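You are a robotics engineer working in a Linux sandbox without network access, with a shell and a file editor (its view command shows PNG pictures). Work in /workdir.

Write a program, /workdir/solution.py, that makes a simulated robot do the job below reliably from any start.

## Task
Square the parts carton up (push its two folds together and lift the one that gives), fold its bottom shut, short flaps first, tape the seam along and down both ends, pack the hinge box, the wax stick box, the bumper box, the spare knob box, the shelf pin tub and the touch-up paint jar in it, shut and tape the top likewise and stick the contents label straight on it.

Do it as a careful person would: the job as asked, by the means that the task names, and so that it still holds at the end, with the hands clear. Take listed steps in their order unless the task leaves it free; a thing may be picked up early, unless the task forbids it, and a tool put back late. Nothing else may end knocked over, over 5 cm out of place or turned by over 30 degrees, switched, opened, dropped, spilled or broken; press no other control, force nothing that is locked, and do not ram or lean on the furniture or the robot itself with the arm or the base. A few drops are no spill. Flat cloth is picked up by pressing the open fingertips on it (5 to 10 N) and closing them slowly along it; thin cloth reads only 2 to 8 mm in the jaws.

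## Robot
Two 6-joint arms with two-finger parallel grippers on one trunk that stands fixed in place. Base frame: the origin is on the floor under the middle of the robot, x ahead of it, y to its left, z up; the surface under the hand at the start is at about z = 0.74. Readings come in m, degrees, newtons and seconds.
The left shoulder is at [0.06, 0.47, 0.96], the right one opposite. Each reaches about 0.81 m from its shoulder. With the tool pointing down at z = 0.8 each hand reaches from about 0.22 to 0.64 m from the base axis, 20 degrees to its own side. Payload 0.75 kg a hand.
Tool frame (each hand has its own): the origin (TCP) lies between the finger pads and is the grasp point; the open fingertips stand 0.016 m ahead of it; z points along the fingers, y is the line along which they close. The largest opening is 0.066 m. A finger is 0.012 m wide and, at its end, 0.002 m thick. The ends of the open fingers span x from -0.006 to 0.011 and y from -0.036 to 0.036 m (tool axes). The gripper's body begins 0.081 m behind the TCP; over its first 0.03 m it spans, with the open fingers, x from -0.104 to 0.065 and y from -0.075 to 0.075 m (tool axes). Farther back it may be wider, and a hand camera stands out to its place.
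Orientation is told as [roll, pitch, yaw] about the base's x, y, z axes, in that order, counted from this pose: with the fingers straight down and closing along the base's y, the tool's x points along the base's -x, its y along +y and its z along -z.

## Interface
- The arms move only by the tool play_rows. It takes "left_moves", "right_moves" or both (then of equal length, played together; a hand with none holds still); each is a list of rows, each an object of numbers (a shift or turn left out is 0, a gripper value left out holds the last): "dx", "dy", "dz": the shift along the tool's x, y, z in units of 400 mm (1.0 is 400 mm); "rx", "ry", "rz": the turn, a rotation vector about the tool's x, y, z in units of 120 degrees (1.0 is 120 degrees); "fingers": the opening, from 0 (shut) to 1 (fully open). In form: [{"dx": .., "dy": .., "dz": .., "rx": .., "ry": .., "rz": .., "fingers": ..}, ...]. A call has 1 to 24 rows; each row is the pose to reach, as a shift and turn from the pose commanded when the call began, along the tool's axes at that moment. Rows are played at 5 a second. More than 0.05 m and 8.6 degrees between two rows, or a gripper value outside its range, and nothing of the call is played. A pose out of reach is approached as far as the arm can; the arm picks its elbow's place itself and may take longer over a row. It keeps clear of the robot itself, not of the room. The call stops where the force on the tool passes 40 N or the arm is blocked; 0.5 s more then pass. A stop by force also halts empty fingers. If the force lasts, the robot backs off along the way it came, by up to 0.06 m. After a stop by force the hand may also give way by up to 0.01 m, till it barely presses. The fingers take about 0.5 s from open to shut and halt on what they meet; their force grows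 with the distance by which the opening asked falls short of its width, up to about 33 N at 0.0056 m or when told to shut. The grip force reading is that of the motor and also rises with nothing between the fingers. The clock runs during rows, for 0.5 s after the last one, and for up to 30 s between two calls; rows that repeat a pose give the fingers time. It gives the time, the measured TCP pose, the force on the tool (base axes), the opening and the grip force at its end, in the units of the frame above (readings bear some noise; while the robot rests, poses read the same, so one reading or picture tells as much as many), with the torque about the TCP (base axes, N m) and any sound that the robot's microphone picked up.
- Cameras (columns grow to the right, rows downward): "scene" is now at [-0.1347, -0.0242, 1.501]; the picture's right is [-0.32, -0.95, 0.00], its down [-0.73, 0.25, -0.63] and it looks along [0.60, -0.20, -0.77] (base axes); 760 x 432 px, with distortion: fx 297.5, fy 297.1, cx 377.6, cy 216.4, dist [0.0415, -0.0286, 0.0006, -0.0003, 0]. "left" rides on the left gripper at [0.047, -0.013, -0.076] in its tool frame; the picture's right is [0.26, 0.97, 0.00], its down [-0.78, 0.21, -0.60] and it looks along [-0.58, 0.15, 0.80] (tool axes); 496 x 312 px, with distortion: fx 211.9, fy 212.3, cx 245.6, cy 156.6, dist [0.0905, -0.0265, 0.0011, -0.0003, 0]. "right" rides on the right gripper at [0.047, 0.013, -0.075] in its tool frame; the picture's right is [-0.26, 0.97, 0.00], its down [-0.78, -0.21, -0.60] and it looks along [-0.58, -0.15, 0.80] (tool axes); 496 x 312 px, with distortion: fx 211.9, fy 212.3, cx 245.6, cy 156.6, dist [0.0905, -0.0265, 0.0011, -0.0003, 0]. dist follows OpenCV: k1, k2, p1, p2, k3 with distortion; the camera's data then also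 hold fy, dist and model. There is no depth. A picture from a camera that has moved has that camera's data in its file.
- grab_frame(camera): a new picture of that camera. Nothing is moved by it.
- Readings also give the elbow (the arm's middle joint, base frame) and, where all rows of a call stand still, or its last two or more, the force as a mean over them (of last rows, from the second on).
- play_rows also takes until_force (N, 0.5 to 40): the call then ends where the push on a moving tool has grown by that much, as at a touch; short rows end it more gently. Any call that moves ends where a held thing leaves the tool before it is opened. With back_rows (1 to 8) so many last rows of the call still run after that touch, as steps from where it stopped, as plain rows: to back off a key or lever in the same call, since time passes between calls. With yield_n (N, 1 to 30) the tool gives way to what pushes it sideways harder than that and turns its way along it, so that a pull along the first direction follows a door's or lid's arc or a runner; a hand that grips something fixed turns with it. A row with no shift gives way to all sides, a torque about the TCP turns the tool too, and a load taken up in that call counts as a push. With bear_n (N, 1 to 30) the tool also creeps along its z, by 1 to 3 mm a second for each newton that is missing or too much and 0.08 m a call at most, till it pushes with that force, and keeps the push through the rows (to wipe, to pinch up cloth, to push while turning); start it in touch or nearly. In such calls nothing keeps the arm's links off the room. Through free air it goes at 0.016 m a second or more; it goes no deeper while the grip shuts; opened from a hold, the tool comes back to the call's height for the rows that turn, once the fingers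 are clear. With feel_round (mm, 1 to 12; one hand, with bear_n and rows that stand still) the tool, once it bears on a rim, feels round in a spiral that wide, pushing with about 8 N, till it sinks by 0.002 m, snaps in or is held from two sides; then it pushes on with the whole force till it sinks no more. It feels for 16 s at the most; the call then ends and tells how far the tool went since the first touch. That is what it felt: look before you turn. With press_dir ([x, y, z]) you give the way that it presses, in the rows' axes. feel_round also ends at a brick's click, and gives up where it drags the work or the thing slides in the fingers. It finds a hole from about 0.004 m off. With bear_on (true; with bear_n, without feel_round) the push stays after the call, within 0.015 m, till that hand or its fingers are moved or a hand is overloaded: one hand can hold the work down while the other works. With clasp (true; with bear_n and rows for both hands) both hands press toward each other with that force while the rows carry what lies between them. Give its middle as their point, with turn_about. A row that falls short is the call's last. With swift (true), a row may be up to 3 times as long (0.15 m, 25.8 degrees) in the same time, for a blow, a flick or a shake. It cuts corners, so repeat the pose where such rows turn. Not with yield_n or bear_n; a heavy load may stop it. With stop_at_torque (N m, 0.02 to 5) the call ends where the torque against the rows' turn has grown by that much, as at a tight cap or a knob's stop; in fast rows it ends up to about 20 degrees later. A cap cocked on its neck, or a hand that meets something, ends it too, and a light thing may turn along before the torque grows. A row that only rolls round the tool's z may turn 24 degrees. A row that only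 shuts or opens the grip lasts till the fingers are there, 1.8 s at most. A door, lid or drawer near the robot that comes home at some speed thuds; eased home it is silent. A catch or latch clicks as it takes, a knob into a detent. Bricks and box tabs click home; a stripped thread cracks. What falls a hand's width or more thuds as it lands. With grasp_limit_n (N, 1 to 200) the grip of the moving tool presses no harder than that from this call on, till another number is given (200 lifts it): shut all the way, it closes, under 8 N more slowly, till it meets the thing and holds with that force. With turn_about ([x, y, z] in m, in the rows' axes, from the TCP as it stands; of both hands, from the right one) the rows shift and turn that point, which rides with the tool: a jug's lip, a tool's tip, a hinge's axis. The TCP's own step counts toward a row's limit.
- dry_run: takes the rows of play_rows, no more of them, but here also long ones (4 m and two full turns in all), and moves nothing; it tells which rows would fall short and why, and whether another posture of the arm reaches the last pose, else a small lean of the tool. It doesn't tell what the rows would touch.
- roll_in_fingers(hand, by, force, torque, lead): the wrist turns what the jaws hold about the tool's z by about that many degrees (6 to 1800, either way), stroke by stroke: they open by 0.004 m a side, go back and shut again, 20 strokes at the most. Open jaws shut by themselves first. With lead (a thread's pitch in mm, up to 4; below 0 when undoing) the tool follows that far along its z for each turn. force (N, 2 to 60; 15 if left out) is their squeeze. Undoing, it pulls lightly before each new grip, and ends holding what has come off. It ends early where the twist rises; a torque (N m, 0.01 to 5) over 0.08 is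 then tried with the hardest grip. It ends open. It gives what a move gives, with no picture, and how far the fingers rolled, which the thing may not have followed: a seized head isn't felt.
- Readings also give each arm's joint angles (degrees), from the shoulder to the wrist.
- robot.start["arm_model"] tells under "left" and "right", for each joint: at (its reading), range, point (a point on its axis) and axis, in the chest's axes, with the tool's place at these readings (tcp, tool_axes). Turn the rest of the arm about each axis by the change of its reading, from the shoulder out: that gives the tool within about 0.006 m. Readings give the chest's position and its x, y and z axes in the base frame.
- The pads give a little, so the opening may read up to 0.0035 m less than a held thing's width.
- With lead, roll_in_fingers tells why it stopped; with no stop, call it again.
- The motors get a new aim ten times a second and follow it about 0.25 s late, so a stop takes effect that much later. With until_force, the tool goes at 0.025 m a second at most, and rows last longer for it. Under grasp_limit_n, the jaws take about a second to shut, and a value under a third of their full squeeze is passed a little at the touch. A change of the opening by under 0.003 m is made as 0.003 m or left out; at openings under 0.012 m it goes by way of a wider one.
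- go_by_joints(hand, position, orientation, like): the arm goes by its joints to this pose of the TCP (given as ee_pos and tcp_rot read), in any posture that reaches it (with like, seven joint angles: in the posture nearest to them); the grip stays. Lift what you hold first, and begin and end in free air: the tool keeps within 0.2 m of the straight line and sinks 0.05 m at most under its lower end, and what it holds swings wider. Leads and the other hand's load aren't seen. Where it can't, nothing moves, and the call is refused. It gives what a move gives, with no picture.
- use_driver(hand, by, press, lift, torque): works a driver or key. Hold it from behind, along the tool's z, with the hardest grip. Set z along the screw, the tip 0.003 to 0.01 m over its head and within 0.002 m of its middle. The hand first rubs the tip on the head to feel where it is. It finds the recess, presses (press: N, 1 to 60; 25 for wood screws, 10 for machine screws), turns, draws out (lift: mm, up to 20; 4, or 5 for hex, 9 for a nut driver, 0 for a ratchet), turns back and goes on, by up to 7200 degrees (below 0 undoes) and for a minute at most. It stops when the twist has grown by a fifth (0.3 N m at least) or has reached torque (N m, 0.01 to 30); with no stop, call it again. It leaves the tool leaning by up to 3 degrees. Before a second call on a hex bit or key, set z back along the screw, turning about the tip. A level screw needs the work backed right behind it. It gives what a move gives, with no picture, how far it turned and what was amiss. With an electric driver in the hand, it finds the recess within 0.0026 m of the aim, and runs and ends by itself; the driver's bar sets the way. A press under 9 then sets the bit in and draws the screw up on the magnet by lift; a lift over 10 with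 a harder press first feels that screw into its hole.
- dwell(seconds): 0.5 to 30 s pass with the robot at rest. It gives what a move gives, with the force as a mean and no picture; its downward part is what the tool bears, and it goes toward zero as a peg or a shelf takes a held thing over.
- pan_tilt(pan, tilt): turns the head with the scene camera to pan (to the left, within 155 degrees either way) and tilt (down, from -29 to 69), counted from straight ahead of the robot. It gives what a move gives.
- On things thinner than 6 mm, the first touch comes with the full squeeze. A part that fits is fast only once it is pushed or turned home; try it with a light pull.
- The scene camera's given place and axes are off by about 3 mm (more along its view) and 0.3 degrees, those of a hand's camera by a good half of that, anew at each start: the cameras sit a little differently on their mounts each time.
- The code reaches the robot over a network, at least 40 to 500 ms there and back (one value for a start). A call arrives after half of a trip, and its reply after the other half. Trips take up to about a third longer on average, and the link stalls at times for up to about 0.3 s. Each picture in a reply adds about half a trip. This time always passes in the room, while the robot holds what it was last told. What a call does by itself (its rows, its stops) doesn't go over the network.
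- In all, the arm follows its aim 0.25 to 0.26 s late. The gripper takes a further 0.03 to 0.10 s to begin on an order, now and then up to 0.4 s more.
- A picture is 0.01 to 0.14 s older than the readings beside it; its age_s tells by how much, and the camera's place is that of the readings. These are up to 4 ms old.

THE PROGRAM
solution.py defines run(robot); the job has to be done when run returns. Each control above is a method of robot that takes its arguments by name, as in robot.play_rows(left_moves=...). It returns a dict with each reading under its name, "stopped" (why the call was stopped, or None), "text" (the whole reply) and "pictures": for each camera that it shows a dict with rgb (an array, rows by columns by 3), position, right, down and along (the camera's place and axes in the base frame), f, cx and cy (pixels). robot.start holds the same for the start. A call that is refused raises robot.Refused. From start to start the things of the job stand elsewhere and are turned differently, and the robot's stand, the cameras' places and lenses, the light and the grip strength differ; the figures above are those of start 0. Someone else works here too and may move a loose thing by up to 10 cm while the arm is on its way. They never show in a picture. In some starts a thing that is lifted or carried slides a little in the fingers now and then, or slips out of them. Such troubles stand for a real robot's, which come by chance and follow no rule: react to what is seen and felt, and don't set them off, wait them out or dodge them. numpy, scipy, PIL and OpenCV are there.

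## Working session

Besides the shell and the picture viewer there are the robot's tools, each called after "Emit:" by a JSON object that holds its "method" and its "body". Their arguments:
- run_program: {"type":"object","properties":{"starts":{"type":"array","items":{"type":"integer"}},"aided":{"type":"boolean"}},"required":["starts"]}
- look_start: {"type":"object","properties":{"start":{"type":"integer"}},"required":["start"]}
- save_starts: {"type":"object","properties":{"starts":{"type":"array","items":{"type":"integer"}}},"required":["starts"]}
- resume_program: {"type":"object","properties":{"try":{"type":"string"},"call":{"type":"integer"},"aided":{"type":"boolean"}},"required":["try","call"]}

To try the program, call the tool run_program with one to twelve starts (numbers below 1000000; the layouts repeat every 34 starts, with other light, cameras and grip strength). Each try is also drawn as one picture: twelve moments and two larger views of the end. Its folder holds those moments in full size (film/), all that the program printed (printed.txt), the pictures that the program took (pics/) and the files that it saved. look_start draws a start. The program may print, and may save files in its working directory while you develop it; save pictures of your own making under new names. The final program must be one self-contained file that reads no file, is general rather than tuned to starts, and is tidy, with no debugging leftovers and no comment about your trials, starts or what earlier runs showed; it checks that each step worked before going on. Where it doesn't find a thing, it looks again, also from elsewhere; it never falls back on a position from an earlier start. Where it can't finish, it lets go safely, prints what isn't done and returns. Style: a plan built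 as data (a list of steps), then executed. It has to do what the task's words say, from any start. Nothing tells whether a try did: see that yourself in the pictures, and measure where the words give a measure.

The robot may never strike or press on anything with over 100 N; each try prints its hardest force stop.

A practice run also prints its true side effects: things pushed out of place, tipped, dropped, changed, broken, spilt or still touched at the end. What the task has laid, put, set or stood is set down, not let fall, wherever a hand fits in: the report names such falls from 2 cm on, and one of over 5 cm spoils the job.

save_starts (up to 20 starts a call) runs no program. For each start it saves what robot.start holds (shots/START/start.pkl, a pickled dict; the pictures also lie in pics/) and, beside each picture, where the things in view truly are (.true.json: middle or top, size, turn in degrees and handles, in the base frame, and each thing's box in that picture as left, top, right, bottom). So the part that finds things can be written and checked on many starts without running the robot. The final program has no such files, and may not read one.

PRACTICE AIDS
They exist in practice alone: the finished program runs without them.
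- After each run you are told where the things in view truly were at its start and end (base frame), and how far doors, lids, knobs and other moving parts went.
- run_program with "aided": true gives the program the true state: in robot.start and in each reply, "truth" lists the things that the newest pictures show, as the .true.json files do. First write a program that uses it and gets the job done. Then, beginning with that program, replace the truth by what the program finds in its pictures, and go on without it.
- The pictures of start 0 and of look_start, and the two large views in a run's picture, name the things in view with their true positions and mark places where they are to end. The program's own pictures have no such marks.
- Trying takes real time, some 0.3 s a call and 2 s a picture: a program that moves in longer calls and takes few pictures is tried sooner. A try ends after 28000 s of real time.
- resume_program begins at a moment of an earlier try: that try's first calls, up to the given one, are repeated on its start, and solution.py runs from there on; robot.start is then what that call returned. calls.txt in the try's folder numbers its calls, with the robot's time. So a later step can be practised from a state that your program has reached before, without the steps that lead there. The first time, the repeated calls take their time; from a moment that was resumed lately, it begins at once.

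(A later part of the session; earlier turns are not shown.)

```bash
cd /workdir; cat src/plan.py
```

```text
# ---------------------------------------------------------------- the plan

class Job(Labeller):
    def empty_hands(self):
        """Stop pressing, and put down what the hands hold."""
        for hand in HANDS:
            if self.arm[hand].push.any():
                self.lift_off(hand)
        if "gun" not in self.things and self.held[R] is not None:
            self.return_gun()
        for hand, (item, grip) in self.carried.items():
            if item.name not in self.things and item.name not in self.packed and self.held[hand] is not None:
                self.set_down(hand, item, grip)

    def look_round(self):
        """Find the loose items again."""
        loose = [name for name in self.items if name not in self.packed]
        for name in loose:
            self.note_item(self.items[name])
        if loose:
            self.note_items(self.scene(10), loose)
        if self.gun_home and self.held[R] is None:
            self.see_fallen_gun()
        if self.items and self.held[L] is None:
            self.look_for_lost()

    def look_for_carton(self, before):
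        """Find the carton again, as it is thought to be or as it was before."""
        if before is not None:
            view = self.scene()
            fits = [fit for guess in (before, self.carton) for fit in (fit_carton(guess, [view]), find_carton(guess, view))]
            carton, share = max(fits, key=lambda fit: fit[1])
            check(self, "carton", carton, share)  # DEV
            self.note_carton(carton if share > 0.8 else before)

    def attempt(self, action, *arguments):
        try:
            action(self, *arguments)
        except (Trouble, self.robot.Refused) as trouble:
            print("Trouble:", trouble)
            return False
        return True

    def carry_out(self, step):
        """Do a step; after any trouble, clear the hands, look again and start it anew."""
        before = self.carton
        for _ in range(step.tries):
            if all(self.attempt(*action) for action in step.actions):
                return True
            for action in ((Job.empty_hands,), (Job.rest,), (Job.look_round,), (Job.look_for_carton, before)):
                self.attempt(*action)
        return False


Step = namedtuple("Step", "what actions tries vital", defaults=(4, True))


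def closing(end, stance):
    place = Job.bring_to_closing_place, stance
    return [Step(f"fold the {end} shut, short flaps first", [place, (Job.fold, "short"), (Job.fold, "long")]),
            Step(f"tape the {end}", [place, (Job.tape,), (Job.check_tape,)], 5),
            Step("put the tape gun back", [(Job.restore_gun,)], 2, vital=False)]


PLAN = [
    Step("calibrate the arms and cameras", [(Job.calibrate,)], 2),
    Step("find the things", [(Job.survey,)]),
    *(Step("set the items aside", [(Job.clear_one,)], 5) for _ in ITEMS),
    Step("square the carton up", [(Job.slide_flat,), (Job.square,), (Job.check_square,)], 5),
    Step("stand the carton bottom up", [(Job.bring_to_closing_place, ON_FLAPS)]),
    *closing("bottom", ON_FLAPS),
    Step("turn the carton over", [(Job.bring_to_packing_place,)]),
    *(Step(f"pack the {name}", [(Job.bring_to_packing_place,), (Job.pack, name)], 5) for name in BERTHS),
    *closing("top", UPRIGHT),
    Step("lay the label on", [(Job.take_label,), (Job.lay_label,)]),
    Step("press the label on, straight", [(Job.press_label,)], 2),
]


def run(robot):
    MOUNT.update(NOMINAL)
    job = Job(robot)
    left = []
    for step in PLAN:
        if any(missed.vital for missed in left) or not job.carry_out(step):
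            left.append(step)
    job.attempt(Job.rest)
    print("Not done: " + "; ".join(dict.fromkeys(step.what for step in left)) if left else "The carton is packed, taped and labelled.")
```

```bash
cd /workdir; sed -n 1,430p src/skills.py
```

```text
# ---------------------------------------------------------------- getting one's bearings

class Surveyor(Planner):
    lifted = False

    def __init__(self, robot):
        super().__init__(robot)
        self.head, self.items, self.packed, self.carried = None, {}, [], {}
        self.carton = self.placed = self.placed_for = None
        self.awkward, self.lost = dict.fromkeys(ITEMS, 0), set(ITEMS)

    def scene(self, pan=-10, tilt=52):
        if self.head != (pan, tilt):
            self.call("pan_tilt", pan=pan, tilt=tilt)
            self.call("dwell", seconds=0.5)
            self.head = pan, tilt
        return self.look("scene")

    def rest(self, *hands):
        """Take the arms out of the head camera's view, unless they hold or press something."""
        for hand in hands or HANDS:
            busy = self.held[hand] is not None or self.arm[hand].push.any()
            if not busy and np.linalg.norm(self.target(hand)[0] - REST[hand][0]) > 0.03:
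                self.transfer(hand, ik(hand, *REST[hand]))

    def calibrate(self):
        """Find the errors of the joints, mounts and cameras from views of the taped rectangle."""
        self.swing(REST, {L: 1, R: 1})
        shots = [("scene", self.scene(*head), None) for head in ((-50, 58), (15, 50), (-20, 52))]
        mark = find_mark(shots[-1][1])
        for hand in HANDS:
            for p, angles in CALIBRATION_POSES[hand]:
                self.swing({hand: (vec(*p), aim(*angles))})
                self.call("dwell", seconds=0.5)
                shots.append((hand, self.picture(hand), self.arm[hand].q))
            self.swing({hand: REST[hand]})
        fit, support = fit_calibration(shots, mark)
        print(support, fit["mark"])  # DEV
        if min(support[L], support[R]) < 3:
            raise Trouble("the hand cameras see too little of the marked work place")
        self.use_calibration(fit)

    def use_calibration(self, fit):
        self.fit = fit  # DEV
        MOUNT.update(fit["mount"])
        self.camera_fix, self.mark = fit["camera"], vec(*fit["mark"], TABLE)
        for hand, arm in self.arm.items():
            arm.goal, arm.offset = arm.goal + fit["offset"][hand], fit["offset"][hand]
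        self.things["next work place"] = [block(self.mark + vec(0.32, 1.0, 0.14), (0.2, 0.7, 0.28)),
                                          block(self.mark + vec(0.15, 0.935, 0.035), (0.125, 0.67, 0.07))]

    def map_bench(self):
        self.rest()
        views = [self.scene(35), self.scene(10)]
        self.clutter = Clutter(views, self.mark)
        return views[-1]

    def survey(self):
        """Find all the things of the job, and the bare places on the bench."""
        view = self.map_bench()
        self.things["card"] = [find_card(view, self.mark)]
        self.see_feeder()
        self.note_items(view, ITEMS)
        self.see_gun()
        self.see_flat()
        self.look_for_lost()

    def search(self, what, find, fit, pans):
        """Find a thing with the head camera, if need be from other directions and with the arms out of the way."""
        for pan, least in zip(pans, (0.72, 0.66, 0.6)):
            view = self.scene(pan)
            thing, score = find(view)
            thing, share = fit(thing, [view])
            check(self, what, thing, score, share)  # DEV
            if score > 0.3 and share > least:
                return thing
            self.rest()
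        raise Trouble(f"cannot find the {what}")

    def see_feeder(self):
        self.feeder = self.search("label", lambda view: find_label(view, (0.35, self.mark[1] + 0.17), (0.8, self.mark[1] + 0.65)),
                                  fit_label, (0, 10, -10))
        self.things.update(feeder=self.feeder.blocks(), label=self.feeder.label_blocks())
        return self.feeder

    def see_gun(self):
        self.gun = self.search("tape gun", lambda view: find_gun(view, (0.18, -1.05), (0.85, self.mark[1] - 0.1)), fit_gun, (-35, -45, -25))
        self.things["gun"] = self.gun.blocks()
        return self.gun

    def see_flat(self):
        """Find the carton lying flat or, once its fold has been lifted, opened by any angle."""
        if self.lifted:
            view = self.scene(-20)
            tube, share = max((fit_carton(lying_tube(self.flat, angle), [view]) for angle in (85, 65, 45, 22)), key=lambda fit: fit[1])
            check(self, "carton", tube, share)  # DEV
            if share > 0.8 and tube.shear < 80:
                self.flat, self.things["carton"] = flattened(tube), tube.blocks()
                return self.flat
        self.flat = self.search("flat carton", lambda view: find_flat(view, (0.12, -0.85), (0.8, 0.2)), fit_flat, (-20, -30, -10))
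        self.things["carton"] = self.flat.blocks()
        return self.flat

    def note_item(self, item):
        self.items[item.name], self.things[item.name] = item, item.blocks()

    def all_but(self, name):
        """The blocks of the things that an item on the bench can neither be in nor on."""
        K = self.carton
        inside = [block(K.centre, (LENGTH, WIDTH, HEIGHT), rot(Z, K.yaw))] if K and K.stance == UPRIGHT else []
        return self.blocks((name, "robot", "bench", "label", "carton")) + inside

    def note_items(self, view, names, least=0.15):
        """Note where the picture shows the items, unless they are seen, or may be hidden, where they are known to be."""
        for name in names:
            known = None if name in self.lost else self.items[name]
            item, sure = find_item(name, view, self.mark + vec(-0.18, -0.05, 0), (0.72, 0.8), self.all_but(name))
            check(self, name, item, sure, filling(known, view) if known else -1)  # DEV
            if known is not None and (np.linalg.norm(item.foot - known.foot) < 0.012 or likeness(known, view) > min(sure, 0.45)
                                      or view.sees(known.points(), self.blocks((name, "bench"))).mean() < 0.4):
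                continue
            if sure > (0.3 if item.round else least):
                self.note_item(item)
                self.lost.discard(name)

    def look_for_lost(self):
        """The left hand's camera looks from above for the items that the head camera does not show."""
        for y in (self.mark[1] + 0.36, 0.45, self.mark[1] + 0.15):
            if self.lost:
                view = self.view_from(L, vec(0.34, y, 1.1), vec(0.42, y, TABLE))
                self.note_items(view, [name for name in ITEMS if name in self.lost], 0.3)
        if self.lost:
            raise Trouble(f"cannot find the {min(self.lost)}")


# ---------------------------------------------------------------- moving the items

class Handler(Surveyor):
    @staticmethod
    def pick_way(item, grip):
        p, axes = placed(grip, item.foot, rot(Z, item.yaw))
        return [(p - back * axes[:, 2], axes) for back in (0.08, 0.035, 0)] + [(p + 0.06 * Z, axes)]

    def rate_grip(self, hand, item, grip):
        return self.rate(hand, self.pick_way(item, grip), item.fingers(0.02), (item.name, "bench"))

    def ranked_grips(self, hand, item, grips):
        """(rating, the item as seen from the end that is gripped, grip), best first."""
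        options = [(min(self.rate_grip(hand, held, grip), 0.014) - 0.004 * (1 + grip[1][2, 2]) - 0.02 * (1 - grip[1][1, 1])
                    - 0.00001 * abs(wrap(held.yaw)), held, grip) for held in item.symmetries() for grip in grips]
        return sorted(options, key=lambda option: -option[0])

    def see_item(self, hand, known):
        """Find an item with a hand's camera, near where it is known to be."""
        view = self.look(hand)
        seen, sure = find_item(known.name, view, known.foot - 0.13, known.foot + 0.13, self.all_but(known.name))
        check(self, known.name, seen, sure, filling(known, view))  # DEV
        if (sure < 0.25 or np.linalg.norm(seen.foot - known.foot) > 0.04) and filling(known, view) > 0.7:
            seen = Item(known.name, known.foot, known.yaw, known.size)
        elif sure < 0.2:
            self.lost.add(known.name)
            raise Missing(f"the {known.name} is not where it was")
        self.note_item(seen)
        self.lost.discard(known.name)
        return seen

    def pick(self, hand, name, choose):
        """Pick an item up; choose(item) gives the item as it is to be gripped, and the grip."""
        for _ in range(4):
            item, grip = choose(self.items[name])
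            self.make_ready(hand, self.pick_way(item, grip), 1)
            self.settle(hand)
            seen = self.see_item(hand, self.items[name])
            seen.yaw = item.yaw + (0 if item.round else wrap(seen.yaw - item.yaw, 90 if name == KNOB else 180))
            if np.linalg.norm(seen.foot - item.foot) < 0.012 and abs(seen.yaw - item.yaw) < 12:
                break
        else:
            raise Trouble(f"the {name} does not keep its place")
        _, near, at, up = self.pick_way(seen, grip)
        slant = seen.size[1] * (1 / grip[1][1, 1] - 1) * 1.6
        self.go(hand, *near, fingers=seen.fingers(0.02 + slant))
        self.settle(hand)
        if not self.go(hand, *at, step=0.012):
            self.go(hand, *raised(at, 0.004), step=0.012)
        self.settle(hand, 0.003, 1)
        show(self, hand, 'pick')  # DEV
        there = filling(seen, self.look(hand)); print('  there', name, round(there, 2))
        width = self.grip(hand, 0) if there > 0.45 else 0.0
        print('  width', width)  # DEV
        if not min(seen.size[:2]) - 0.0035 - 0.002 * seen.round < width < seen.size[1] + 0.006 + slant:
            self.grip(hand, 1)
            self.go(hand, *up)
            raise Trouble(f"the fingers missed the {name}")
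        del self.things[name]
        self.held[hand], self.arm[hand].load, self.carried[hand] = seen.balls(grip), (0.6, np.zeros(3)), (seen, grip)
        self.go(hand, *up, step=0.02)
        self.check_holding(hand, seen.size[1])
        return seen, grip

    def check_holding(self, hand, width):
        if self.arm[hand].opening < width - 0.01:
            self.let_go(hand)
            raise Slipped(f"something slipped out of the {hand} hand")

    def lower(self, hand, pose):
        """Set what the hand holds down at the pose; after a stop the arm may have backed off, so it goes down again, less far."""
        if not any(self.go(hand, *raised(pose, up), step=0.007) for up in (0, 0.004, 0.009)):
            self.go(hand, *raised(pose, 0.016), step=0.007)

    def set_down(self, hand, item, grip):
        hover, near, at, up = self.pick_way(item, grip)
        self.make_ready(hand, [up, at, hover])
        self.go(hand, *raised(at, 0.015))
        self.settle(hand)
        self.check_holding(hand, item.size[1])
        self.lower(hand, raised(at, -0.002))
        self.let_go(hand)
        self.grip(hand, (self.arm[hand].opening + 0.014) / FULL_OPENING)
        self.trace({hand: [near, hover]})
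        self.note_item(item)

    def can_be_packed(self, item):
        return self.ranked_grips(L, item, packing_grips(item)[:1])[0][0] > 0.006

    def free_spot(self, hand, item, grip, places, yaws, margin, suits):
        """The item at the first of the places where it can be set down, and which suits it."""
        stack = stacked(self.blocks((item.name, "bench")))
        for place in places:
            for yaw in yaws:
                spot = Item(item.name, place, yaw, item.size)
                outline = np.vstack([spot.points(), place + np.outer((1, -1), heading(yaw + 90)) * (item.size[1] / 2 + 0.009)])
                if (self.clutter.room(outline) > margin and distances(outline, stack).min() > 0.025
                        and self.rate_grip(hand, spot, grip) > 0.008 and suits(spot)):
                    return spot
        return None

    def move_item(self, hand, name, grips, *where):
        """Bring an item to a free spot; the arguments after its grips are those of free_spot."""
        spots = []

        def choose(item):
            for rating, held, grip in self.ranked_grips(hand, item, grips(item))[:8]:
                spots.append(rating > 0.002 - 0.003 * min(self.awkward[name], 3) and self.free_spot(hand, held, grip, *where))
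                if spots[-1]:
                    print('  grip', hand, round(rating, 4), round(held.yaw), turn_of(grip[1] @ DOWN).round(), spots[-1].foot, spots[-1].yaw)  # DEV
                    return held, grip
            self.awkward[name] += 1
            raise OutOfReach(f"the {hand} hand finds no grip on the {name}")

        _, grip = self.pick(hand, name, choose)
        self.set_down(hand, spots[-1], grip)

    def aside(self):
        """The items that stand out of the way of the work on the carton."""
        return [item for item in self.items.values() if item.foot[1] > 0.30]

    def leaves_all_in_reach(self, spot):
        known, self.things[spot.name] = self.things[spot.name], spot.blocks()
        near = [item for item in self.aside() if item.name != spot.name and np.linalg.norm(item.foot - spot.foot) < 0.17]
        good = all(map(self.can_be_packed, [spot] + near))
        self.things[spot.name] = known
        return good

    def bring_nearer(self, name):
        """Bring an item that the left hand cannot take well to the middle of the bench."""
        self.map_bench()
        item = self.items[name]
        ways = [(R, square_grips, 0.004), (L, slanting_grips, 0), (R, slanting_grips, 0)]
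        hand, grips, _ = max(ways, key=lambda way: self.ranked_grips(way[0], item, way[1](item))[0][0] + way[2])
        middle = vec(0.36, 0.02, TABLE) if hand == R else vec(0.42, 0.1, TABLE)
        places = sorted((middle + vec(x, y, 0) for x in np.arange(-0.08, 0.14, 0.02) for y in np.arange(-0.1, 0.16, 0.02)),
                        key=lambda p: np.linalg.norm(p - middle))
        self.move_item(hand, name, grips, places, (0, 180, 40, -140, -45, 135, 90, -90), 0.012,
                       lambda spot: self.ranked_grips(L, spot, square_grips(spot))[0][0] > 0.01)
        if hand == R:
            self.rest(R)

    def set_aside(self, name):
        item = self.items[name]
        if self.ranked_grips(L, item, square_grips(item))[0][0] < 0.007:
            self.bring_nearer(name)
        places = [vec(x, y, TABLE) for x in np.arange(0.28, 0.54, 0.015) for y in np.arange(0.315, 0.72, 0.005)]
        places = sorted((p for p in places if self.clutter.room([p]) > 0.03), key=lambda p: 0.03 * p[1] + 0.01 * p[0] - self.clutter.room([p]))
        self.move_item(L, name, square_grips, places, (0, 180), 0.003, self.leaves_all_in_reach)

    def clear_one(self):
        """Set aside the nearest item that is in the way of the work on the carton."""
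        waiting = [item for item in self.items.values() if item not in self.aside()]
        if waiting:
            self.set_aside(min(waiting, key=lambda item: (self.awkward[item.name], np.linalg.norm(item.foot - MOUNT[L][0]))).name)
            self.note_items(self.scene(10), [item.name for item in self.items.values() if item not in self.aside()])


# ---------------------------------------------------------------- squaring and carrying the carton

NOT_CARTON = ("carton", "bench")
CLASP_FINGERS, SHUT = {L: 0, R: 0.85}, {L: 0, R: 0}


class Erector(Handler):
    def note_carton(self, carton):
        self.carton, self.things["carton"] = carton, carton.blocks()
        return carton

    def see_carton(self):
        for pan, least in ((-10, 0.8), (-10, 0.8), (5, 0.78), (-25, 0.76)):
            view = self.scene(pan)
            carton, share = fit_carton(self.carton, [view])
            if share < 0.85:
                other, its_share = find_carton(self.carton, view)
                if its_share > share + 0.1 * (np.linalg.norm(other.centre - carton.centre) > 0.02):
                    carton, share = other, its_share
            check(self, "carton", carton, share)  # DEV
            if share > least:
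                return self.note_carton(carton)
            self.rest()
        raise Trouble(f"cannot find the carton {self.carton.stance}")

    def get_ready(self, see, ways, fingers):
        """Bring the hands to the first poses of ways(thing), and again if the thing has been moved meanwhile."""
        thing = see()
        for _ in range(4):
            planned = ways(thing)
            for hand in planned:
                self.make_ready(hand, planned[hand], fingers[hand])
            thing = see()
            if all(np.linalg.norm(ways(thing)[hand][0][0] - planned[hand][0][0]) < 0.012 for hand in planned):
                for hand in planned:
                    if np.linalg.norm(self.target(hand)[0] - planned[hand][0][0]) > 0.02:
                        self.make_ready(hand, planned[hand], fingers[hand])
                return thing
        raise Trouble("the carton does not keep its place")

    def squaring_ratings(self, flat):
        tube = lying_tube(flat)
        yield self.clearance(flat.surface()) - 0.005
        yield self.clearance(Carton(flat.at(-0.145), flat.yaw, LYING, shear=-45).surface()) - 0.005
        left, right = squaring_ways(flat)
        yield self.rate(L, left, 0, NOT_CARTON)
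        yield self.rate(R, sum(right, []), 1, NOT_CARTON)
        yield self.rate_both(joined(beside((tube.centre, tube.yaw, 90)), clasp(tube.centre, tube.yaw, 90)),
                             CLASP_FINGERS, NOT_CARTON)

    def slide_flat(self):
        """Drag the flat carton to where both hands can work on it."""
        rating, goal = best_of((Flat(*at) for at in places_round(0.39, -0.305, -90, (-0.048, 0.04, -0.06, 0.11), (0, 6, -6, 12, -12))),
                          self.squaring_ratings, 0.012)
        print('  goal', goal.middle, goal.yaw)  # DEV
        for force in (10, 10, 11, 13, 15):
            flat = self.see_flat()
            there = np.linalg.norm(flat.middle - goal.middle) < 0.008 and abs(flat.yaw - goal.yaw) < 3.5
            if flat.angle > 10 or there and min(self.squaring_ratings(flat)) > min(rating, 0.008) - 0.006:
                return
            way = press_way(self.get_ready(self.see_flat, lambda flat: {R: press_way(flat, goal)}, {R: 1}), goal, force)
            self.trace({R: way[:3]}, step=0.007)
            self.trace({R: way[3:]}, step=0.015, turn=3)
        if min(self.squaring_ratings(self.see_flat())) < -0.006:
            raise Trouble("the flat carton does not slide to its place")

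    def square(self):
        """Push the folds together, lift the right one and bend the carton past the square, so that it stays open."""
        def ways(flat):
            left, right = squaring_ways(flat)
            return {L: left, R: sum(right, [])}

        if self.flat.angle > 70:
            return
        left, (push, lift, over, back) = squaring_ways(self.get_ready(self.see_flat, ways, {L: 0, R: 1}))
        self.trace({L: left[:1], R: push[:1]})
        for hand in HANDS:
            self.settle(hand)
        landed = self.trace({L: left[1:2], R: push[1:2]}, step=0.005)
        self.trace({L: left[2:3]}, step=0.005); show(self, L)
        self.trace({R: push[2:]}, step=0.006); show(self, L); show(self, R); carton(self)
        behind = {hand: (self.target(hand)[0] - self.pose(hand)[0]) @ self.flat.along for hand in HANDS}
        if not landed or self.flat.angle < 10 and behind[L] - behind[R] < 0.006:
            self.trace({L: left[1::-1], R: push[1::-1]}, step=0.012)
            raise Trouble("the hands do not bear on the carton's folds")
        self.lifted = True
        self.trace({R: lift}, step=0.01); show(self, R); carton(self)
        self.trace({L: left[3:]}); carton(self)
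        self.trace({R: over}, step=0.015); show(self, R); carton(self)
        self.call("dwell", seconds=2)
        self.trace({R: back}, step=0.015); carton(self)

    def check_square(self):
        flat = self.see_flat()
        if flat.angle <= 70:
            raise Trouble("the carton does not stay open")
        self.note_carton(lying_tube(flat, flat.angle))

    def carry_ratings(self, K, goal):
        stages = carry_stages(K, goal)
        yield min(0.02, self.clearance(carried_surface(K, stages)) - 0.005) + max(0, 0.02 - self.clearance(K.surface()))
        ways = carry_ways(stages)
        yield min(self.reach(hand, ways[hand]) for hand in HANDS) + 0.005
        yield self.rate_both({hand: way[5:] for hand, way in ways.items()}, CLASP_FINGERS, NOT_CARTON)

    def stands_well(self, ratings):
        K, placed = self.carton, self.placed
        if ratings == self.placed_for and np.linalg.norm(K.centre - placed.centre) < 0.015 and abs(K.yaw - placed.yaw) < 5:
            return True
        return all(rating > 0.005 for rating in ratings(K))

    def see_placed_carton(self):
        K = self.see_carton()
        if not self.stands_well(self.placed_for):
            raise Trouble("the carton is not where it was put")
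        return K

    def relocate(self, ratings, places, stance, anyway=False):
        """Bring the carton to the best rated of the places, unless it stands well where it is."""
        K = goal = self.see_carton()
        if anyway or K.stance != stance or not self.stands_well(ratings):
            rating, goal = best_of((Carton(*at, stance, K.flaps if K.stance == stance else (0, 0)) for at in places),
                                   lambda goal: one_by_one(ratings(goal), self.carry_ratings(K, goal)), 0.014)
            if rating < -0.004:
                raise OutOfReach("there is no place for the carton that both hands can reach")
            print('  goal', goal.centre, goal.yaw)  # DEV
            self.carry(goal)
        self.placed, self.placed_for = goal, ratings

    def carry(self, goal):
        """Clasp the carton between both hands, lift it, turn it about its length and set it down at the goal."""
        K = self.get_ready(self.see_carton, lambda K: carry_ways(carry_stages(K, goal)), CLASP_FINGERS)
        (first, *over, last), force = carry_stages(K, goal), CARRIES[K.stance, goal.stance].force
        self.trace(clasp(*first, gap=0.014))
        for hand in HANDS:
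```

```bash
cd /workdir; sed -n 430,850p src/skills.py
```

```text
        for hand in HANDS:
            self.settle(hand)
        self.trace(joined(clasp(*first, gap=0.001), clasp(*first, force=force)), step=0.007); show(self, L); show(self, R); carton(self)
        self.trace(clasp(*over[0], force=force), step=0.015); box_truth(self)
        self.trace(joined(*(clasp(*stage, force=force) for stage in over[1:])), step=0.015, turn=5); show(self, L); show(self, R); box_truth(self)
        self.trace(clasp(last[0] + 0.012 * Z, *last[1:], force=force), step=0.015)
        self.trace(clasp(last[0] - 0.004 * Z, *last[1:], force=force), step=0.006)
        self.note_carton(goal)
        skew = 0.0
        for _ in range(3 if goal.stance == ON_FLAPS and goal.flaps[0] < 30 else 0):
            if abs(self.see_carton().shear) < 1.2:
                break
            skew = np.clip(skew + self.carton.shear, -8, 8)
            self.trace(clasp(*last, force=force, skew=skew))
        self.trace(joined(clasp(*last, skew=skew), clasp(*last, gap=0.012, skew=skew), beside(last)), step=0.008)
        self.see_carton()


# ---------------------------------------------------------------- shutting and taping

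FOLD_TO = {"short": 140, "long": 86}


class Sealer(Erector):
    jammed = gun_home = taped = None
    tape_force = 6

    def closing_ratings(self, K):
        """Among other things the elbow should stay bent: in a stretched arm, the joints' friction reads as a great force."""
        yield self.clearance(K.surface()) - 0.005
        way = sum(tape_ways(K, GUN_GRIP), [])
        yield self.reach(R, way) - 0.005
        yield 0.001 * (min(np.degrees(ik(R, *pose[:2])[2] - ELBOW_LEAN) for pose in way) - 42)
        yield self.rate(L, side_hold_way(K), 0, NOT_CARTON)
        holding = arm_balls(L, ik(L, *side_hold_way(K)[-1][:2]), 0)
        yield min(gap_between(holding, arm_balls(R, q, 0.022, GUN_HELD)) for q in postures_for(R, way[8:])[0][1][::2]) - 0.003
        held, self.held[R] = self.held[R], GUN_HELD
        rating = min(self.rate(R, part, 0.33, NOT_CARTON + ("gun",)) + spare for part, spare in ((way[:5], 0.016), (way[4:], 0)))
        self.held[R] = held
        yield rating
        yield self.rate(L, hold_way(K), 1, NOT_CARTON)
        for kind, angle in FOLD_TO.items():
            yield self.rate_both(flap_ways(K, kind, -20, angle), SHUT, NOT_CARTON)

    def bring_to_closing_place(self, stance):
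        places = places_round(0.378, -0.125, -64, (-0.048, 0.03, -0.06, 0.035), (0, -4, 4, 8, -7))
        self.relocate(self.closing_ratings, places, stance, anyway=stance == ON_FLAPS and self.jammed == "short")

    def lag(self, hand):
        """How far the hand is from where it should be."""
        return float(np.linalg.norm(self.pose(hand)[0] - self.target(hand)[0]))

    def fold(self, kind):
        """Fold a pair of flaps far enough for their creases to set, and let them spring back."""
        if self.carton.flaps[1] > 30:
            return
        top, self.jammed = FOLD_TO[kind], None
        K = self.get_ready(self.see_placed_carton, lambda K: dict(reversed(flap_ways(K, kind, -20, top).items())), SHUT)
        self.trace({hand: way[:1] for hand, way in flap_ways(K, kind, -20, top).items()})
        for hand in HANDS:
            self.settle(hand)
        for first, last in ((-20, 30), (30, 80), (80, top)):
            went = self.trace(flap_ways(K, kind, first, last), step=0.015); show(self, L); show(self, R); carton(self)
            if not went or last < 90 and max(map(self.lag, HANDS)) > (0.016 if kind == "short" else 0.026):
                self.jammed = kind
                self.trace(flap_ways(K, kind, first, -20, 0))
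                raise Trouble(f"the {kind} flaps jam")
        self.call("dwell", seconds=12 if kind == "short" else 3); carton(self)
        self.trace(flap_ways(K, kind, top, 55 if kind == "short" else 30, 0), step=0.015)
        self.trace({hand: [raised(self.target(hand), 0.05)] for hand in HANDS})
        self.note_carton(K.with_flaps(84, 0 if kind == "short" else 50))
        self.see_carton()

    def press(self, way, fingers):
        self.make_ready(L, way, fingers)
        self.settle(L)
        self.trace({L: way[1:]}, step=0.012); show(self, L, 'press'); carton(self)

    def lift_off(self, hand):
        p, axes = self.target(hand)
        self.trace({hand: [(p + 0.01 * Z, axes), (p + 0.035 * Z - 0.025 * axes[:, 2], axes)]}, step=0.008)

    def gun_ways(self, gun, grip=GUN_GRIP):
        """The ways down to the gun and up with it, with the least tilt that the wrist allows."""
        for tilt in range(6, 24, 2):
            down, up = gun_way(gun, grip, tilt), raising_way(gun, grip, tilt)
            try:
                margin, path = postures_for(R, down + up)[0]
            except OutOfReach:
                continue
            if min(margin, *(joint_margin(q - self.arm[R].offset) for q in path)) > 2.5:
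                print('  tilt', tilt)  # DEV
                return down, up
        raise OutOfReach("the right hand does not reach the tape gun")

    def take_gun(self):
        self.restore_gun()
        self.rest(R)
        gun = self.get_ready(self.see_gun, lambda gun: {R: sum(self.gun_ways(gun), [])}, {R: 0.7})
        self.settle(R)
        seen, share = fit_gun(gun, [self.look(R)]); check(self, "tape gun", seen, share)
        self.gun = seen if share > 0.5 else gun
        (above, near, at), up = self.gun_ways(self.gun)
        self.go(R, *near)
        self.settle(R)
        self.go(R, *at, step=0.015)
        self.settle(R, 0.003, 1); show(self, R, 'gun')
        width = self.grip(R, 0); print('  gun', width, self.reply['right_grip_force'])
        if not 0.014 < width < 0.036:
            self.grip(R, 0.7)
            self.go(R, *above)
            raise Trouble("the fingers missed the tape gun's handle")
        del self.things["gun"]
        self.gun_home = self.gun
        self.hold_gun(GUN_GRIP)
        self.trace({R: up[:1]}, step=0.006); show(self, R); self.look(R); true_grip(self, GUN_GRIP)
        self.trace({R: up[1:-1]}, step=0.015); show(self, R); true_grip(self, GUN_GRIP)
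        self.trace({R: up[-1:]}, step=0.015); show(self, R); true_grip(self, GUN_GRIP)

    def hold_gun(self, grip):
        self.gun_grip, self.held[R] = grip, in_tool(GUN_BALLS, grip)
        self.arm[R].load = 4.3, (vec(0.11, 0.01, 0) - grip[0]) @ grip[1]
        self.arm[R].point = (ROLLER - grip[0]) @ grip[1]

    def see_gun_in_hand(self, trust=0.3):
        """How the gun sits in the fingers. A small change is trusted only so far, as the pictures hardly tell it."""
        self.check_holding(R, 0.022)
        views = [self.look(R), self.scene(-25)]
        (p, axes), share = fit_grip(GUN_RED, gun_edges, self.gun_grip, self.pose(R), views, (0.012, 0.006, 0.003))
        print('  gun grip', p, turn_of(axes @ GUN_GRIP[1].T).round(1), round(share, 2)); true_grip(self, self.gun_grip)  # DEV
        if share > 0.3:
            known, seen = (vec(p[0], *self.gun_grip[0][1:]), self.gun_grip[1]), (p, rot(Y, -2.6) @ axes)
            self.hold_gun(between(known, seen, trust if pivot_between(known, seen) < 7 else 1))
        return self.gun_grip

    def return_gun(self):
        down, up = self.gun_ways(self.gun)
        self.make_ready(R, (down + up)[::-1])
        grip = self.see_gun_in_hand()
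        down, up = self.gun_ways(self.gun, grip if pivot_between(grip, GUN_GRIP) < 15 else (grip[0], GUN_GRIP[1]))
        self.go(R, *raised(up[-2], 0.015))
        self.settle(R)
        self.trace({R: up[-2::-1]}, step=0.012); show(self, R)
        self.let_go(R)
        self.trace({R: [between(up[0], down[-1], 0.5)]})
        self.grip(R, 0.7)
        self.trace({R: down[-2::-1]})
        self.things["gun"] = self.gun.blocks()

    def see_fallen_gun(self):
        self.rest(R)
        gun = self.search("tape gun", lambda view: find_fallen_gun(view, (0.15, self.mark[1] - 0.5), (0.8, 0.15)), fit_gun, (-35, -15, -50))
        self.things["gun"] = gun.blocks()
        return gun

    def righting_options(self, gun):
        """Goals and grips for the next move that brings the gun toward lying in its place: off its back, off its rim, or home."""
        rolls = {0: [0], -90: [-28], 90: [28], 180: [-105, 105]}[gun.roll]
        places = [(self.gun_home.handle, self.gun_home.yaw)] * (gun.roll == 0) + places_round(
            0.39, self.mark[1] - 0.26, 0, (-0.036, 0.06, -0.03, 0.12), (0, 20, -20))[::5]
        for place, yaw in places:
            for turn, roll, flip, lean in product((0, 1), rolls, (180, 0), (0, 15, -15, 30, -30)):
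                shortest = wrap(yaw - gun.yaw)
                yield Gun(place, gun.yaw + shortest - turn * np.copysign(360, shortest), roll), aim(gun.yaw, 90 + lean, flip)

    def righting_ratings(self, gun, goal, axes):
        down, along, away, guns = righting_way(gun, goal, axes)
        swept = np.vstack([each.at(GUN_HULL[::3]) for each in guns])
        stack = stacked(self.blocks(("gun", "bench")))
        yield distances(swept, stack).min() + max(0, 0.02 - distances(gun.at(GUN_HULL), stack).min())
        yield min(each.at(HUB)[1] for each in guns) - self.mark[1] + 0.43
        yield self.rate(R, down + along + away, 0.8, ("gun", "bench"))

    def restore_gun(self):
        """See that the gun lies as it did; if it has fallen, turn it onto its side and bring it back."""
        for _ in range(7 if self.gun_home else 0):
            gun, home = self.see_fallen_gun(), self.gun_home
            if gun.roll == 0 and np.linalg.norm(gun.at(HUB) - home.at(HUB)) < 0.03 and abs(wrap(gun.yaw - home.yaw)) < 12:
                self.gun_home = None
                return
            rating, move = best_of(self.righting_options(gun), lambda move: self.righting_ratings(gun, *move), 0.008)
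            if rating < -0.005:
                break
            print('  righting', move[0].handle, move[0].yaw, move[0].roll, turn_of(move[1] @ DOWN).round())  # DEV
            down, along, away, _ = righting_way(gun, *move)
            self.make_ready(R, down + along + away, 1)
            self.settle(R)
            self.trace({R: down[1:]}, step=0.015)
            if self.grip(R, 0) > 0.012:
                print('  gun', self.arm[R].opening)  # DEV
                self.arm[R].load = 4.3, np.zeros(3)
                self.trace({R: along}, step=0.015, turn=4); show(self, R)
            else:
                away = down[-2::-1]
            self.let_go(R)
            self.grip(R, 1)
            self.trace({R: away}, step=0.012)
            self.things["gun"] = move[0].blocks()
        if self.gun_home:
            raise Trouble("the tape gun is not back in its place")

    def roll(self, way):
        for point in way:
            self.trace({R: [point]}, step=0.01); print(self.n, gun_true(self, self.carton, self.gun_grip))
        if not self.arm[R].push.any():
            self.settle(R)

    def start_strip(self, K):
        """Roll the tape up the far wall; once its end sticks, it is heard ripping off the roll."""
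        grip = self.see_gun_in_hand(0.75)
        if (pivot_between(grip, GUN_GRIP) > 15 or np.linalg.norm(grip[0] - GUN_GRIP[0]) > 0.02
                or self.reach(R, sum(tape_ways(K, grip), [])) < 0.002):
            raise Trouble("the tape gun has turned in the fingers")
        for force in (self.tape_force, 11):
            approach, up, over, on, *_ = tape_ways(K, grip, force)
            self.roll(approach)
            self.heard = ""
            self.roll(up)
            if "rip" in self.heard:
                self.roll(over)
                self.roll(on)
                return
        raise Trouble("the tape does not stick")

    def finish_strip(self, K):
        ways = tape_ways(K, self.see_gun_in_hand(), self.tape_force)[4:]
        if self.reach(R, sum(ways, [])) < 0.002:
            raise Trouble("the tape gun has turned in the fingers")
        for way in ways:
            self.roll(way)

    def tape(self):
        """The left hand holds the flaps shut until the tape does, and then steadies the carton."""
        K = self.see_placed_carton()
        if self.taped == K.stance:
            return
        self.rest(L)
        self.take_gun()
        self.make_ready(R, sum(tape_ways(K, self.gun_grip), []))
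        K = self.get_ready(self.see_placed_carton, lambda K: {L: hold_way(K)}, {L: 1})
        self.press(hold_way(K), 1)
        self.note_carton(K.with_flaps(90, 90))
        K = self.see_carton()
        self.start_strip(K)
        self.lift_off(L)
        self.press(side_hold_way(K), 0)
        self.finish_strip(K)
        self.taped = K.stance
        self.lift_off(L)
        self.return_gun()

    def check_tape(self):
        """Each hand's camera looks at its end of the strip."""
        self.rest(L)
        K = self.see_carton()
        for hand, side in ((R, 1), (L, -1)):
            view = self.view_from(hand, K.at(side * 0.27, 0, 0.12), K.at(side * 0.1, 0, -0.02))
            places = [(side * along, 0.002) for along in (0.01, 0.04, 0.07, 0.1)] + [(side * 0.124, up) for up in (-0.012, -0.022, -0.032)]
            print('  tape', [round(tape_contrast(view, K, side * .124, -d / 100), 1) for d in range(1, 8)])  # DEV
            if any(tape_contrast(view, K, *place) < 0.15 for place in places):
                self.taped, self.tape_force = None, min(self.tape_force + 1.5, 8)
                raise Trouble("the tape does not run along the whole seam and down both ends")


# ---------------------------------------------------------------- packing and labelling

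class Packer(Sealer):
    def rate_berth(self, K, item, grip):
        return self.rate(L, packing_way(K, item, grip), item.fingers(0.01), NOT_CARTON + (item.name,))

    def packing_ratings(self, K):
        yield self.clearance(K.surface()) - 0.005
        yield 0.008 + 0.3 * (self.clutter.bare_to - K.surface()[:, 1].max())
        for item in map(self.items.get, BERTHS):
            yield max(self.rate_berth(K, item, grip) for grip in packing_grips(item))
        stage = carry_stages(K, K)[0]
        yield self.rate_both(joined(beside(stage), clasp(*stage)), CLASP_FINGERS, NOT_CARTON)

    def bring_to_packing_place(self):
        self.relocate(self.packing_ratings, places_round(0.36, 0, -78, (-0.048, 0.04, -0.075, 0.05), (0, 6, -6, 12, -12, 18)), UPRIGHT)

    def packing_grip(self, item):
        """The item as it is to be gripped, and the grip; None if the left hand cannot bring it from its place to its berth."""
        grips = [grip for grip in packing_grips(item) if self.rate_berth(self.carton, item, grip) > 0.002]
        options = [option for grip in grips for option in self.ranked_grips(L, item, [grip])[:1] if option[0] > 0]
        return max(options, key=lambda option: min(option[0], 0.005))[1:] if options else None

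    def pack(self, name):
        def choose(item):
            choice = self.packing_grip(item)
            if choice is None:
                raise OutOfReach(f"the left hand cannot bring the {name} into the carton")
            return choice

        try:
            if self.packing_grip(self.items[name]) is None:
                self.set_aside(name)
            self.put_in(*self.pick(L, name, choose))
        except Missing as trouble:
            print("Looking into the carton, as", trouble)
        K = self.carton
        share = share_inside(self.items[name], K, self.view_from(L, K.at(0, 0, 0.27), K.at(0, 0, -0.08))); print('  inside', share); in_carton(self, name)
        if share < 0.55:
            raise Trouble(f"the {name} is not in the carton")
        self.things.pop(name, None)
        self.lost.discard(name)
        self.packed.append(name)

    def lower_in(self, way):
        """Lower the held item between the flaps; if something is in the way, go up again."""
        self.go(L, *way[0])
        self.settle(L)
        for pose in way[1:3]:
            if not self.go(L, *pose, step=0.012) or self.lag(L) > 0.016:
                show(self, L, 'blocked')  # DEV
                self.go(L, vec(*self.target(L)[0][:2], way[0][0][2]), step=0.015)
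                return False
            self.settle(L, 0.002, 2); show(self, L, 'in')
        return True

    def put_in(self, item, grip):
        for inset in (0.25, 0.45, 0.05):
            K = self.get_ready(self.see_placed_carton, lambda K: {L: packing_way(K, item, grip, inset)}, {L: None})
            way = packing_way(K, item, grip, inset)
            self.check_holding(L, item.size[1])
            if self.lower_in(way):
                break
        else:
            raise Trouble(f"the way into the carton is blocked for the {item.name}")
        if not self.trace({L: way[3:]}, step=0.006):
            self.lower(L, way[-1])
        self.settle(L, 0.003, 1); show(self, L, 'at')
        self.check_holding(L, item.size[1])
        self.let_go(L)
        self.grip(L, item.fingers(0.01))
        self.go(L, *raised(way[-1], 0.03), step=0.012)
        self.go(L, *raised(way[-1], way[0][0][2] - way[-1][0][2]))


LABEL_TURNS = (-55, -60, -50, -65, -45, -70, -40, -35)


class Labeller(Packer):
    def rate_turn(self, K, turn):
        """How well the label can be brought onto the carton with the fingers turned so far from its length."""
        skip = NOT_CARTON + ("label",)
        return min(self.rate(L, laying_way(K, turn), 0, skip), self.rate(L, pinching_way(self.feeder, turn), 0.35, skip, K.blocks()) + 0.002)

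    def label_ratings(self, K):
        yield self.clearance(K.surface()) - 0.005
        yield self.rate(R, dab_way(K, 0.046) + dab_way(K, -0.048), 0.7, NOT_CARTON)
        yield best_of(LABEL_TURNS, lambda turn: [self.rate_turn(K, turn)], 0.014)[0]

    def take_label(self):
        """Put the carton where the label can be laid on it, and peel the label off the feeder."""
        if self.held[L] is not None:
            return
        self.rest()
        self.see_feeder()
        self.relocate(self.label_ratings, places_round(0.355, -0.15, -56, (-0.036, 0.055, -0.06, 0.065), (0, -5, 5, -10, -15)), UPRIGHT)
        K = self.see_placed_carton()
        _, self.turn = best_of(LABEL_TURNS, lambda turn: [self.rate_turn(K, turn)], 0.014)
        print('  turn', self.turn)  # DEV
        feeder = self.get_ready(self.see_feeder, lambda feeder: {L: pinching_way(feeder, self.turn)}, {L: 0.35})
        _, near, at, *up = pinching_way(feeder, self.turn)
        self.go(L, *near)
        self.settle(L)
        self.go(L, *at, step=0.01)
        self.settle(L); show(self, L)
        self.grip(L, 0)
        self.trace({L: up}, step=0.008); label_true(self, K)
        del self.things["label"]
        self.held[L] = np.array([(0, 0, 0.02, 0.01)])

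    def label_pivot(self):
        """How far the label has turned between the fingers."""
        p, axes = self.pose(L)
        for pan in (-10, 5, -25):
            pivot, share = fit_hanging_label(p + 0.016 * axes[:, 2], axes @ pinch_axes(0, self.turn).T, self.scene(pan))
            print('  label pivot', pivot, share)  # DEV
            if share > 0.5:
                return pivot if abs(pivot) > 3 else 0.0
        self.let_go(L)
        self.grip(L, 0.35)
        raise Trouble("the label is not between the fingers")

    def lay_label(self):
        """Lay the label down; the right hand holds it there while the left one lets go."""
        K = self.get_ready(self.see_carton, lambda K: {L: laying_way(K, self.turn)}, {L: None}); label_true(self, K)
        way = laying_way(K, self.turn - self.label_pivot())
        self.go(L, *way[1])
        self.settle(L)
        self.trace({L: way[2:-2]}, step=0.005); label_true(self, K); show(self, L)
        self.make_ready(R, dab_way(K, 0.03), 0.7)
        self.settle(R)
        self.trace({R: dab_way(K, 0.03)[1:]}, step=0.01); label_true(self, K)
        self.let_go(L)
        self.grip(L, 0.15)
        self.trace({L: way[-2:-1]}, step=0.004)
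        self.trace({L: way[-1:]}); label_true(self, K)

    def press_label(self):
        """Press the label on all along, and see that it lies straight on the carton."""
        K = self.carton
        self.rest(L)
        if self.arm[R].push.any():
            self.trace({R: dab_way(K, 0.03)[1:2]}, step=0.012)
        else:
            self.make_ready(R, dab_way(K, 0.046), 0.7)
        for along in (0.046, 0, -0.025, -0.048):
            _, over, near, on = dab_way(K, along)
            self.trace({R: [over, near, on]}, step=0.012); label_true(self, K)
            self.trace({R: [near, over]}, step=0.012)
        self.trace({R: dab_way(K, along)[:1]})
        self.rest()
        K = self.see_carton(); label_true(self, K)
        top = K.at(0, 0, 0.002)
        label = self.search("label on the carton", lambda view: find_label(view, top - 0.12, top + 0.12, top[2], K.yaw), fit_label, (-10, 5, -25))
        print('  label at', (label.middle - top) @ rot(Z, K.yaw), label.yaw - K.yaw)  # DEV
        if abs(label.yaw - K.yaw) > 6:
            raise Trouble("the label is not straight")
```

```bash
cd /workdir; grep -n "STEP\|FAILED\|Trouble" runs/093_start116/log.txt | head -60; ls runs/093_start116
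```

```text
349:Trouble: the long flaps jam
374:Trouble: the long flaps jam
411:Trouble: the long flaps jam
448:Trouble: the long flaps jam
450:FAILED 20
calls.txt
film
film.png
log.txt
pics
printed.txt
solution.py
top.png
views
```

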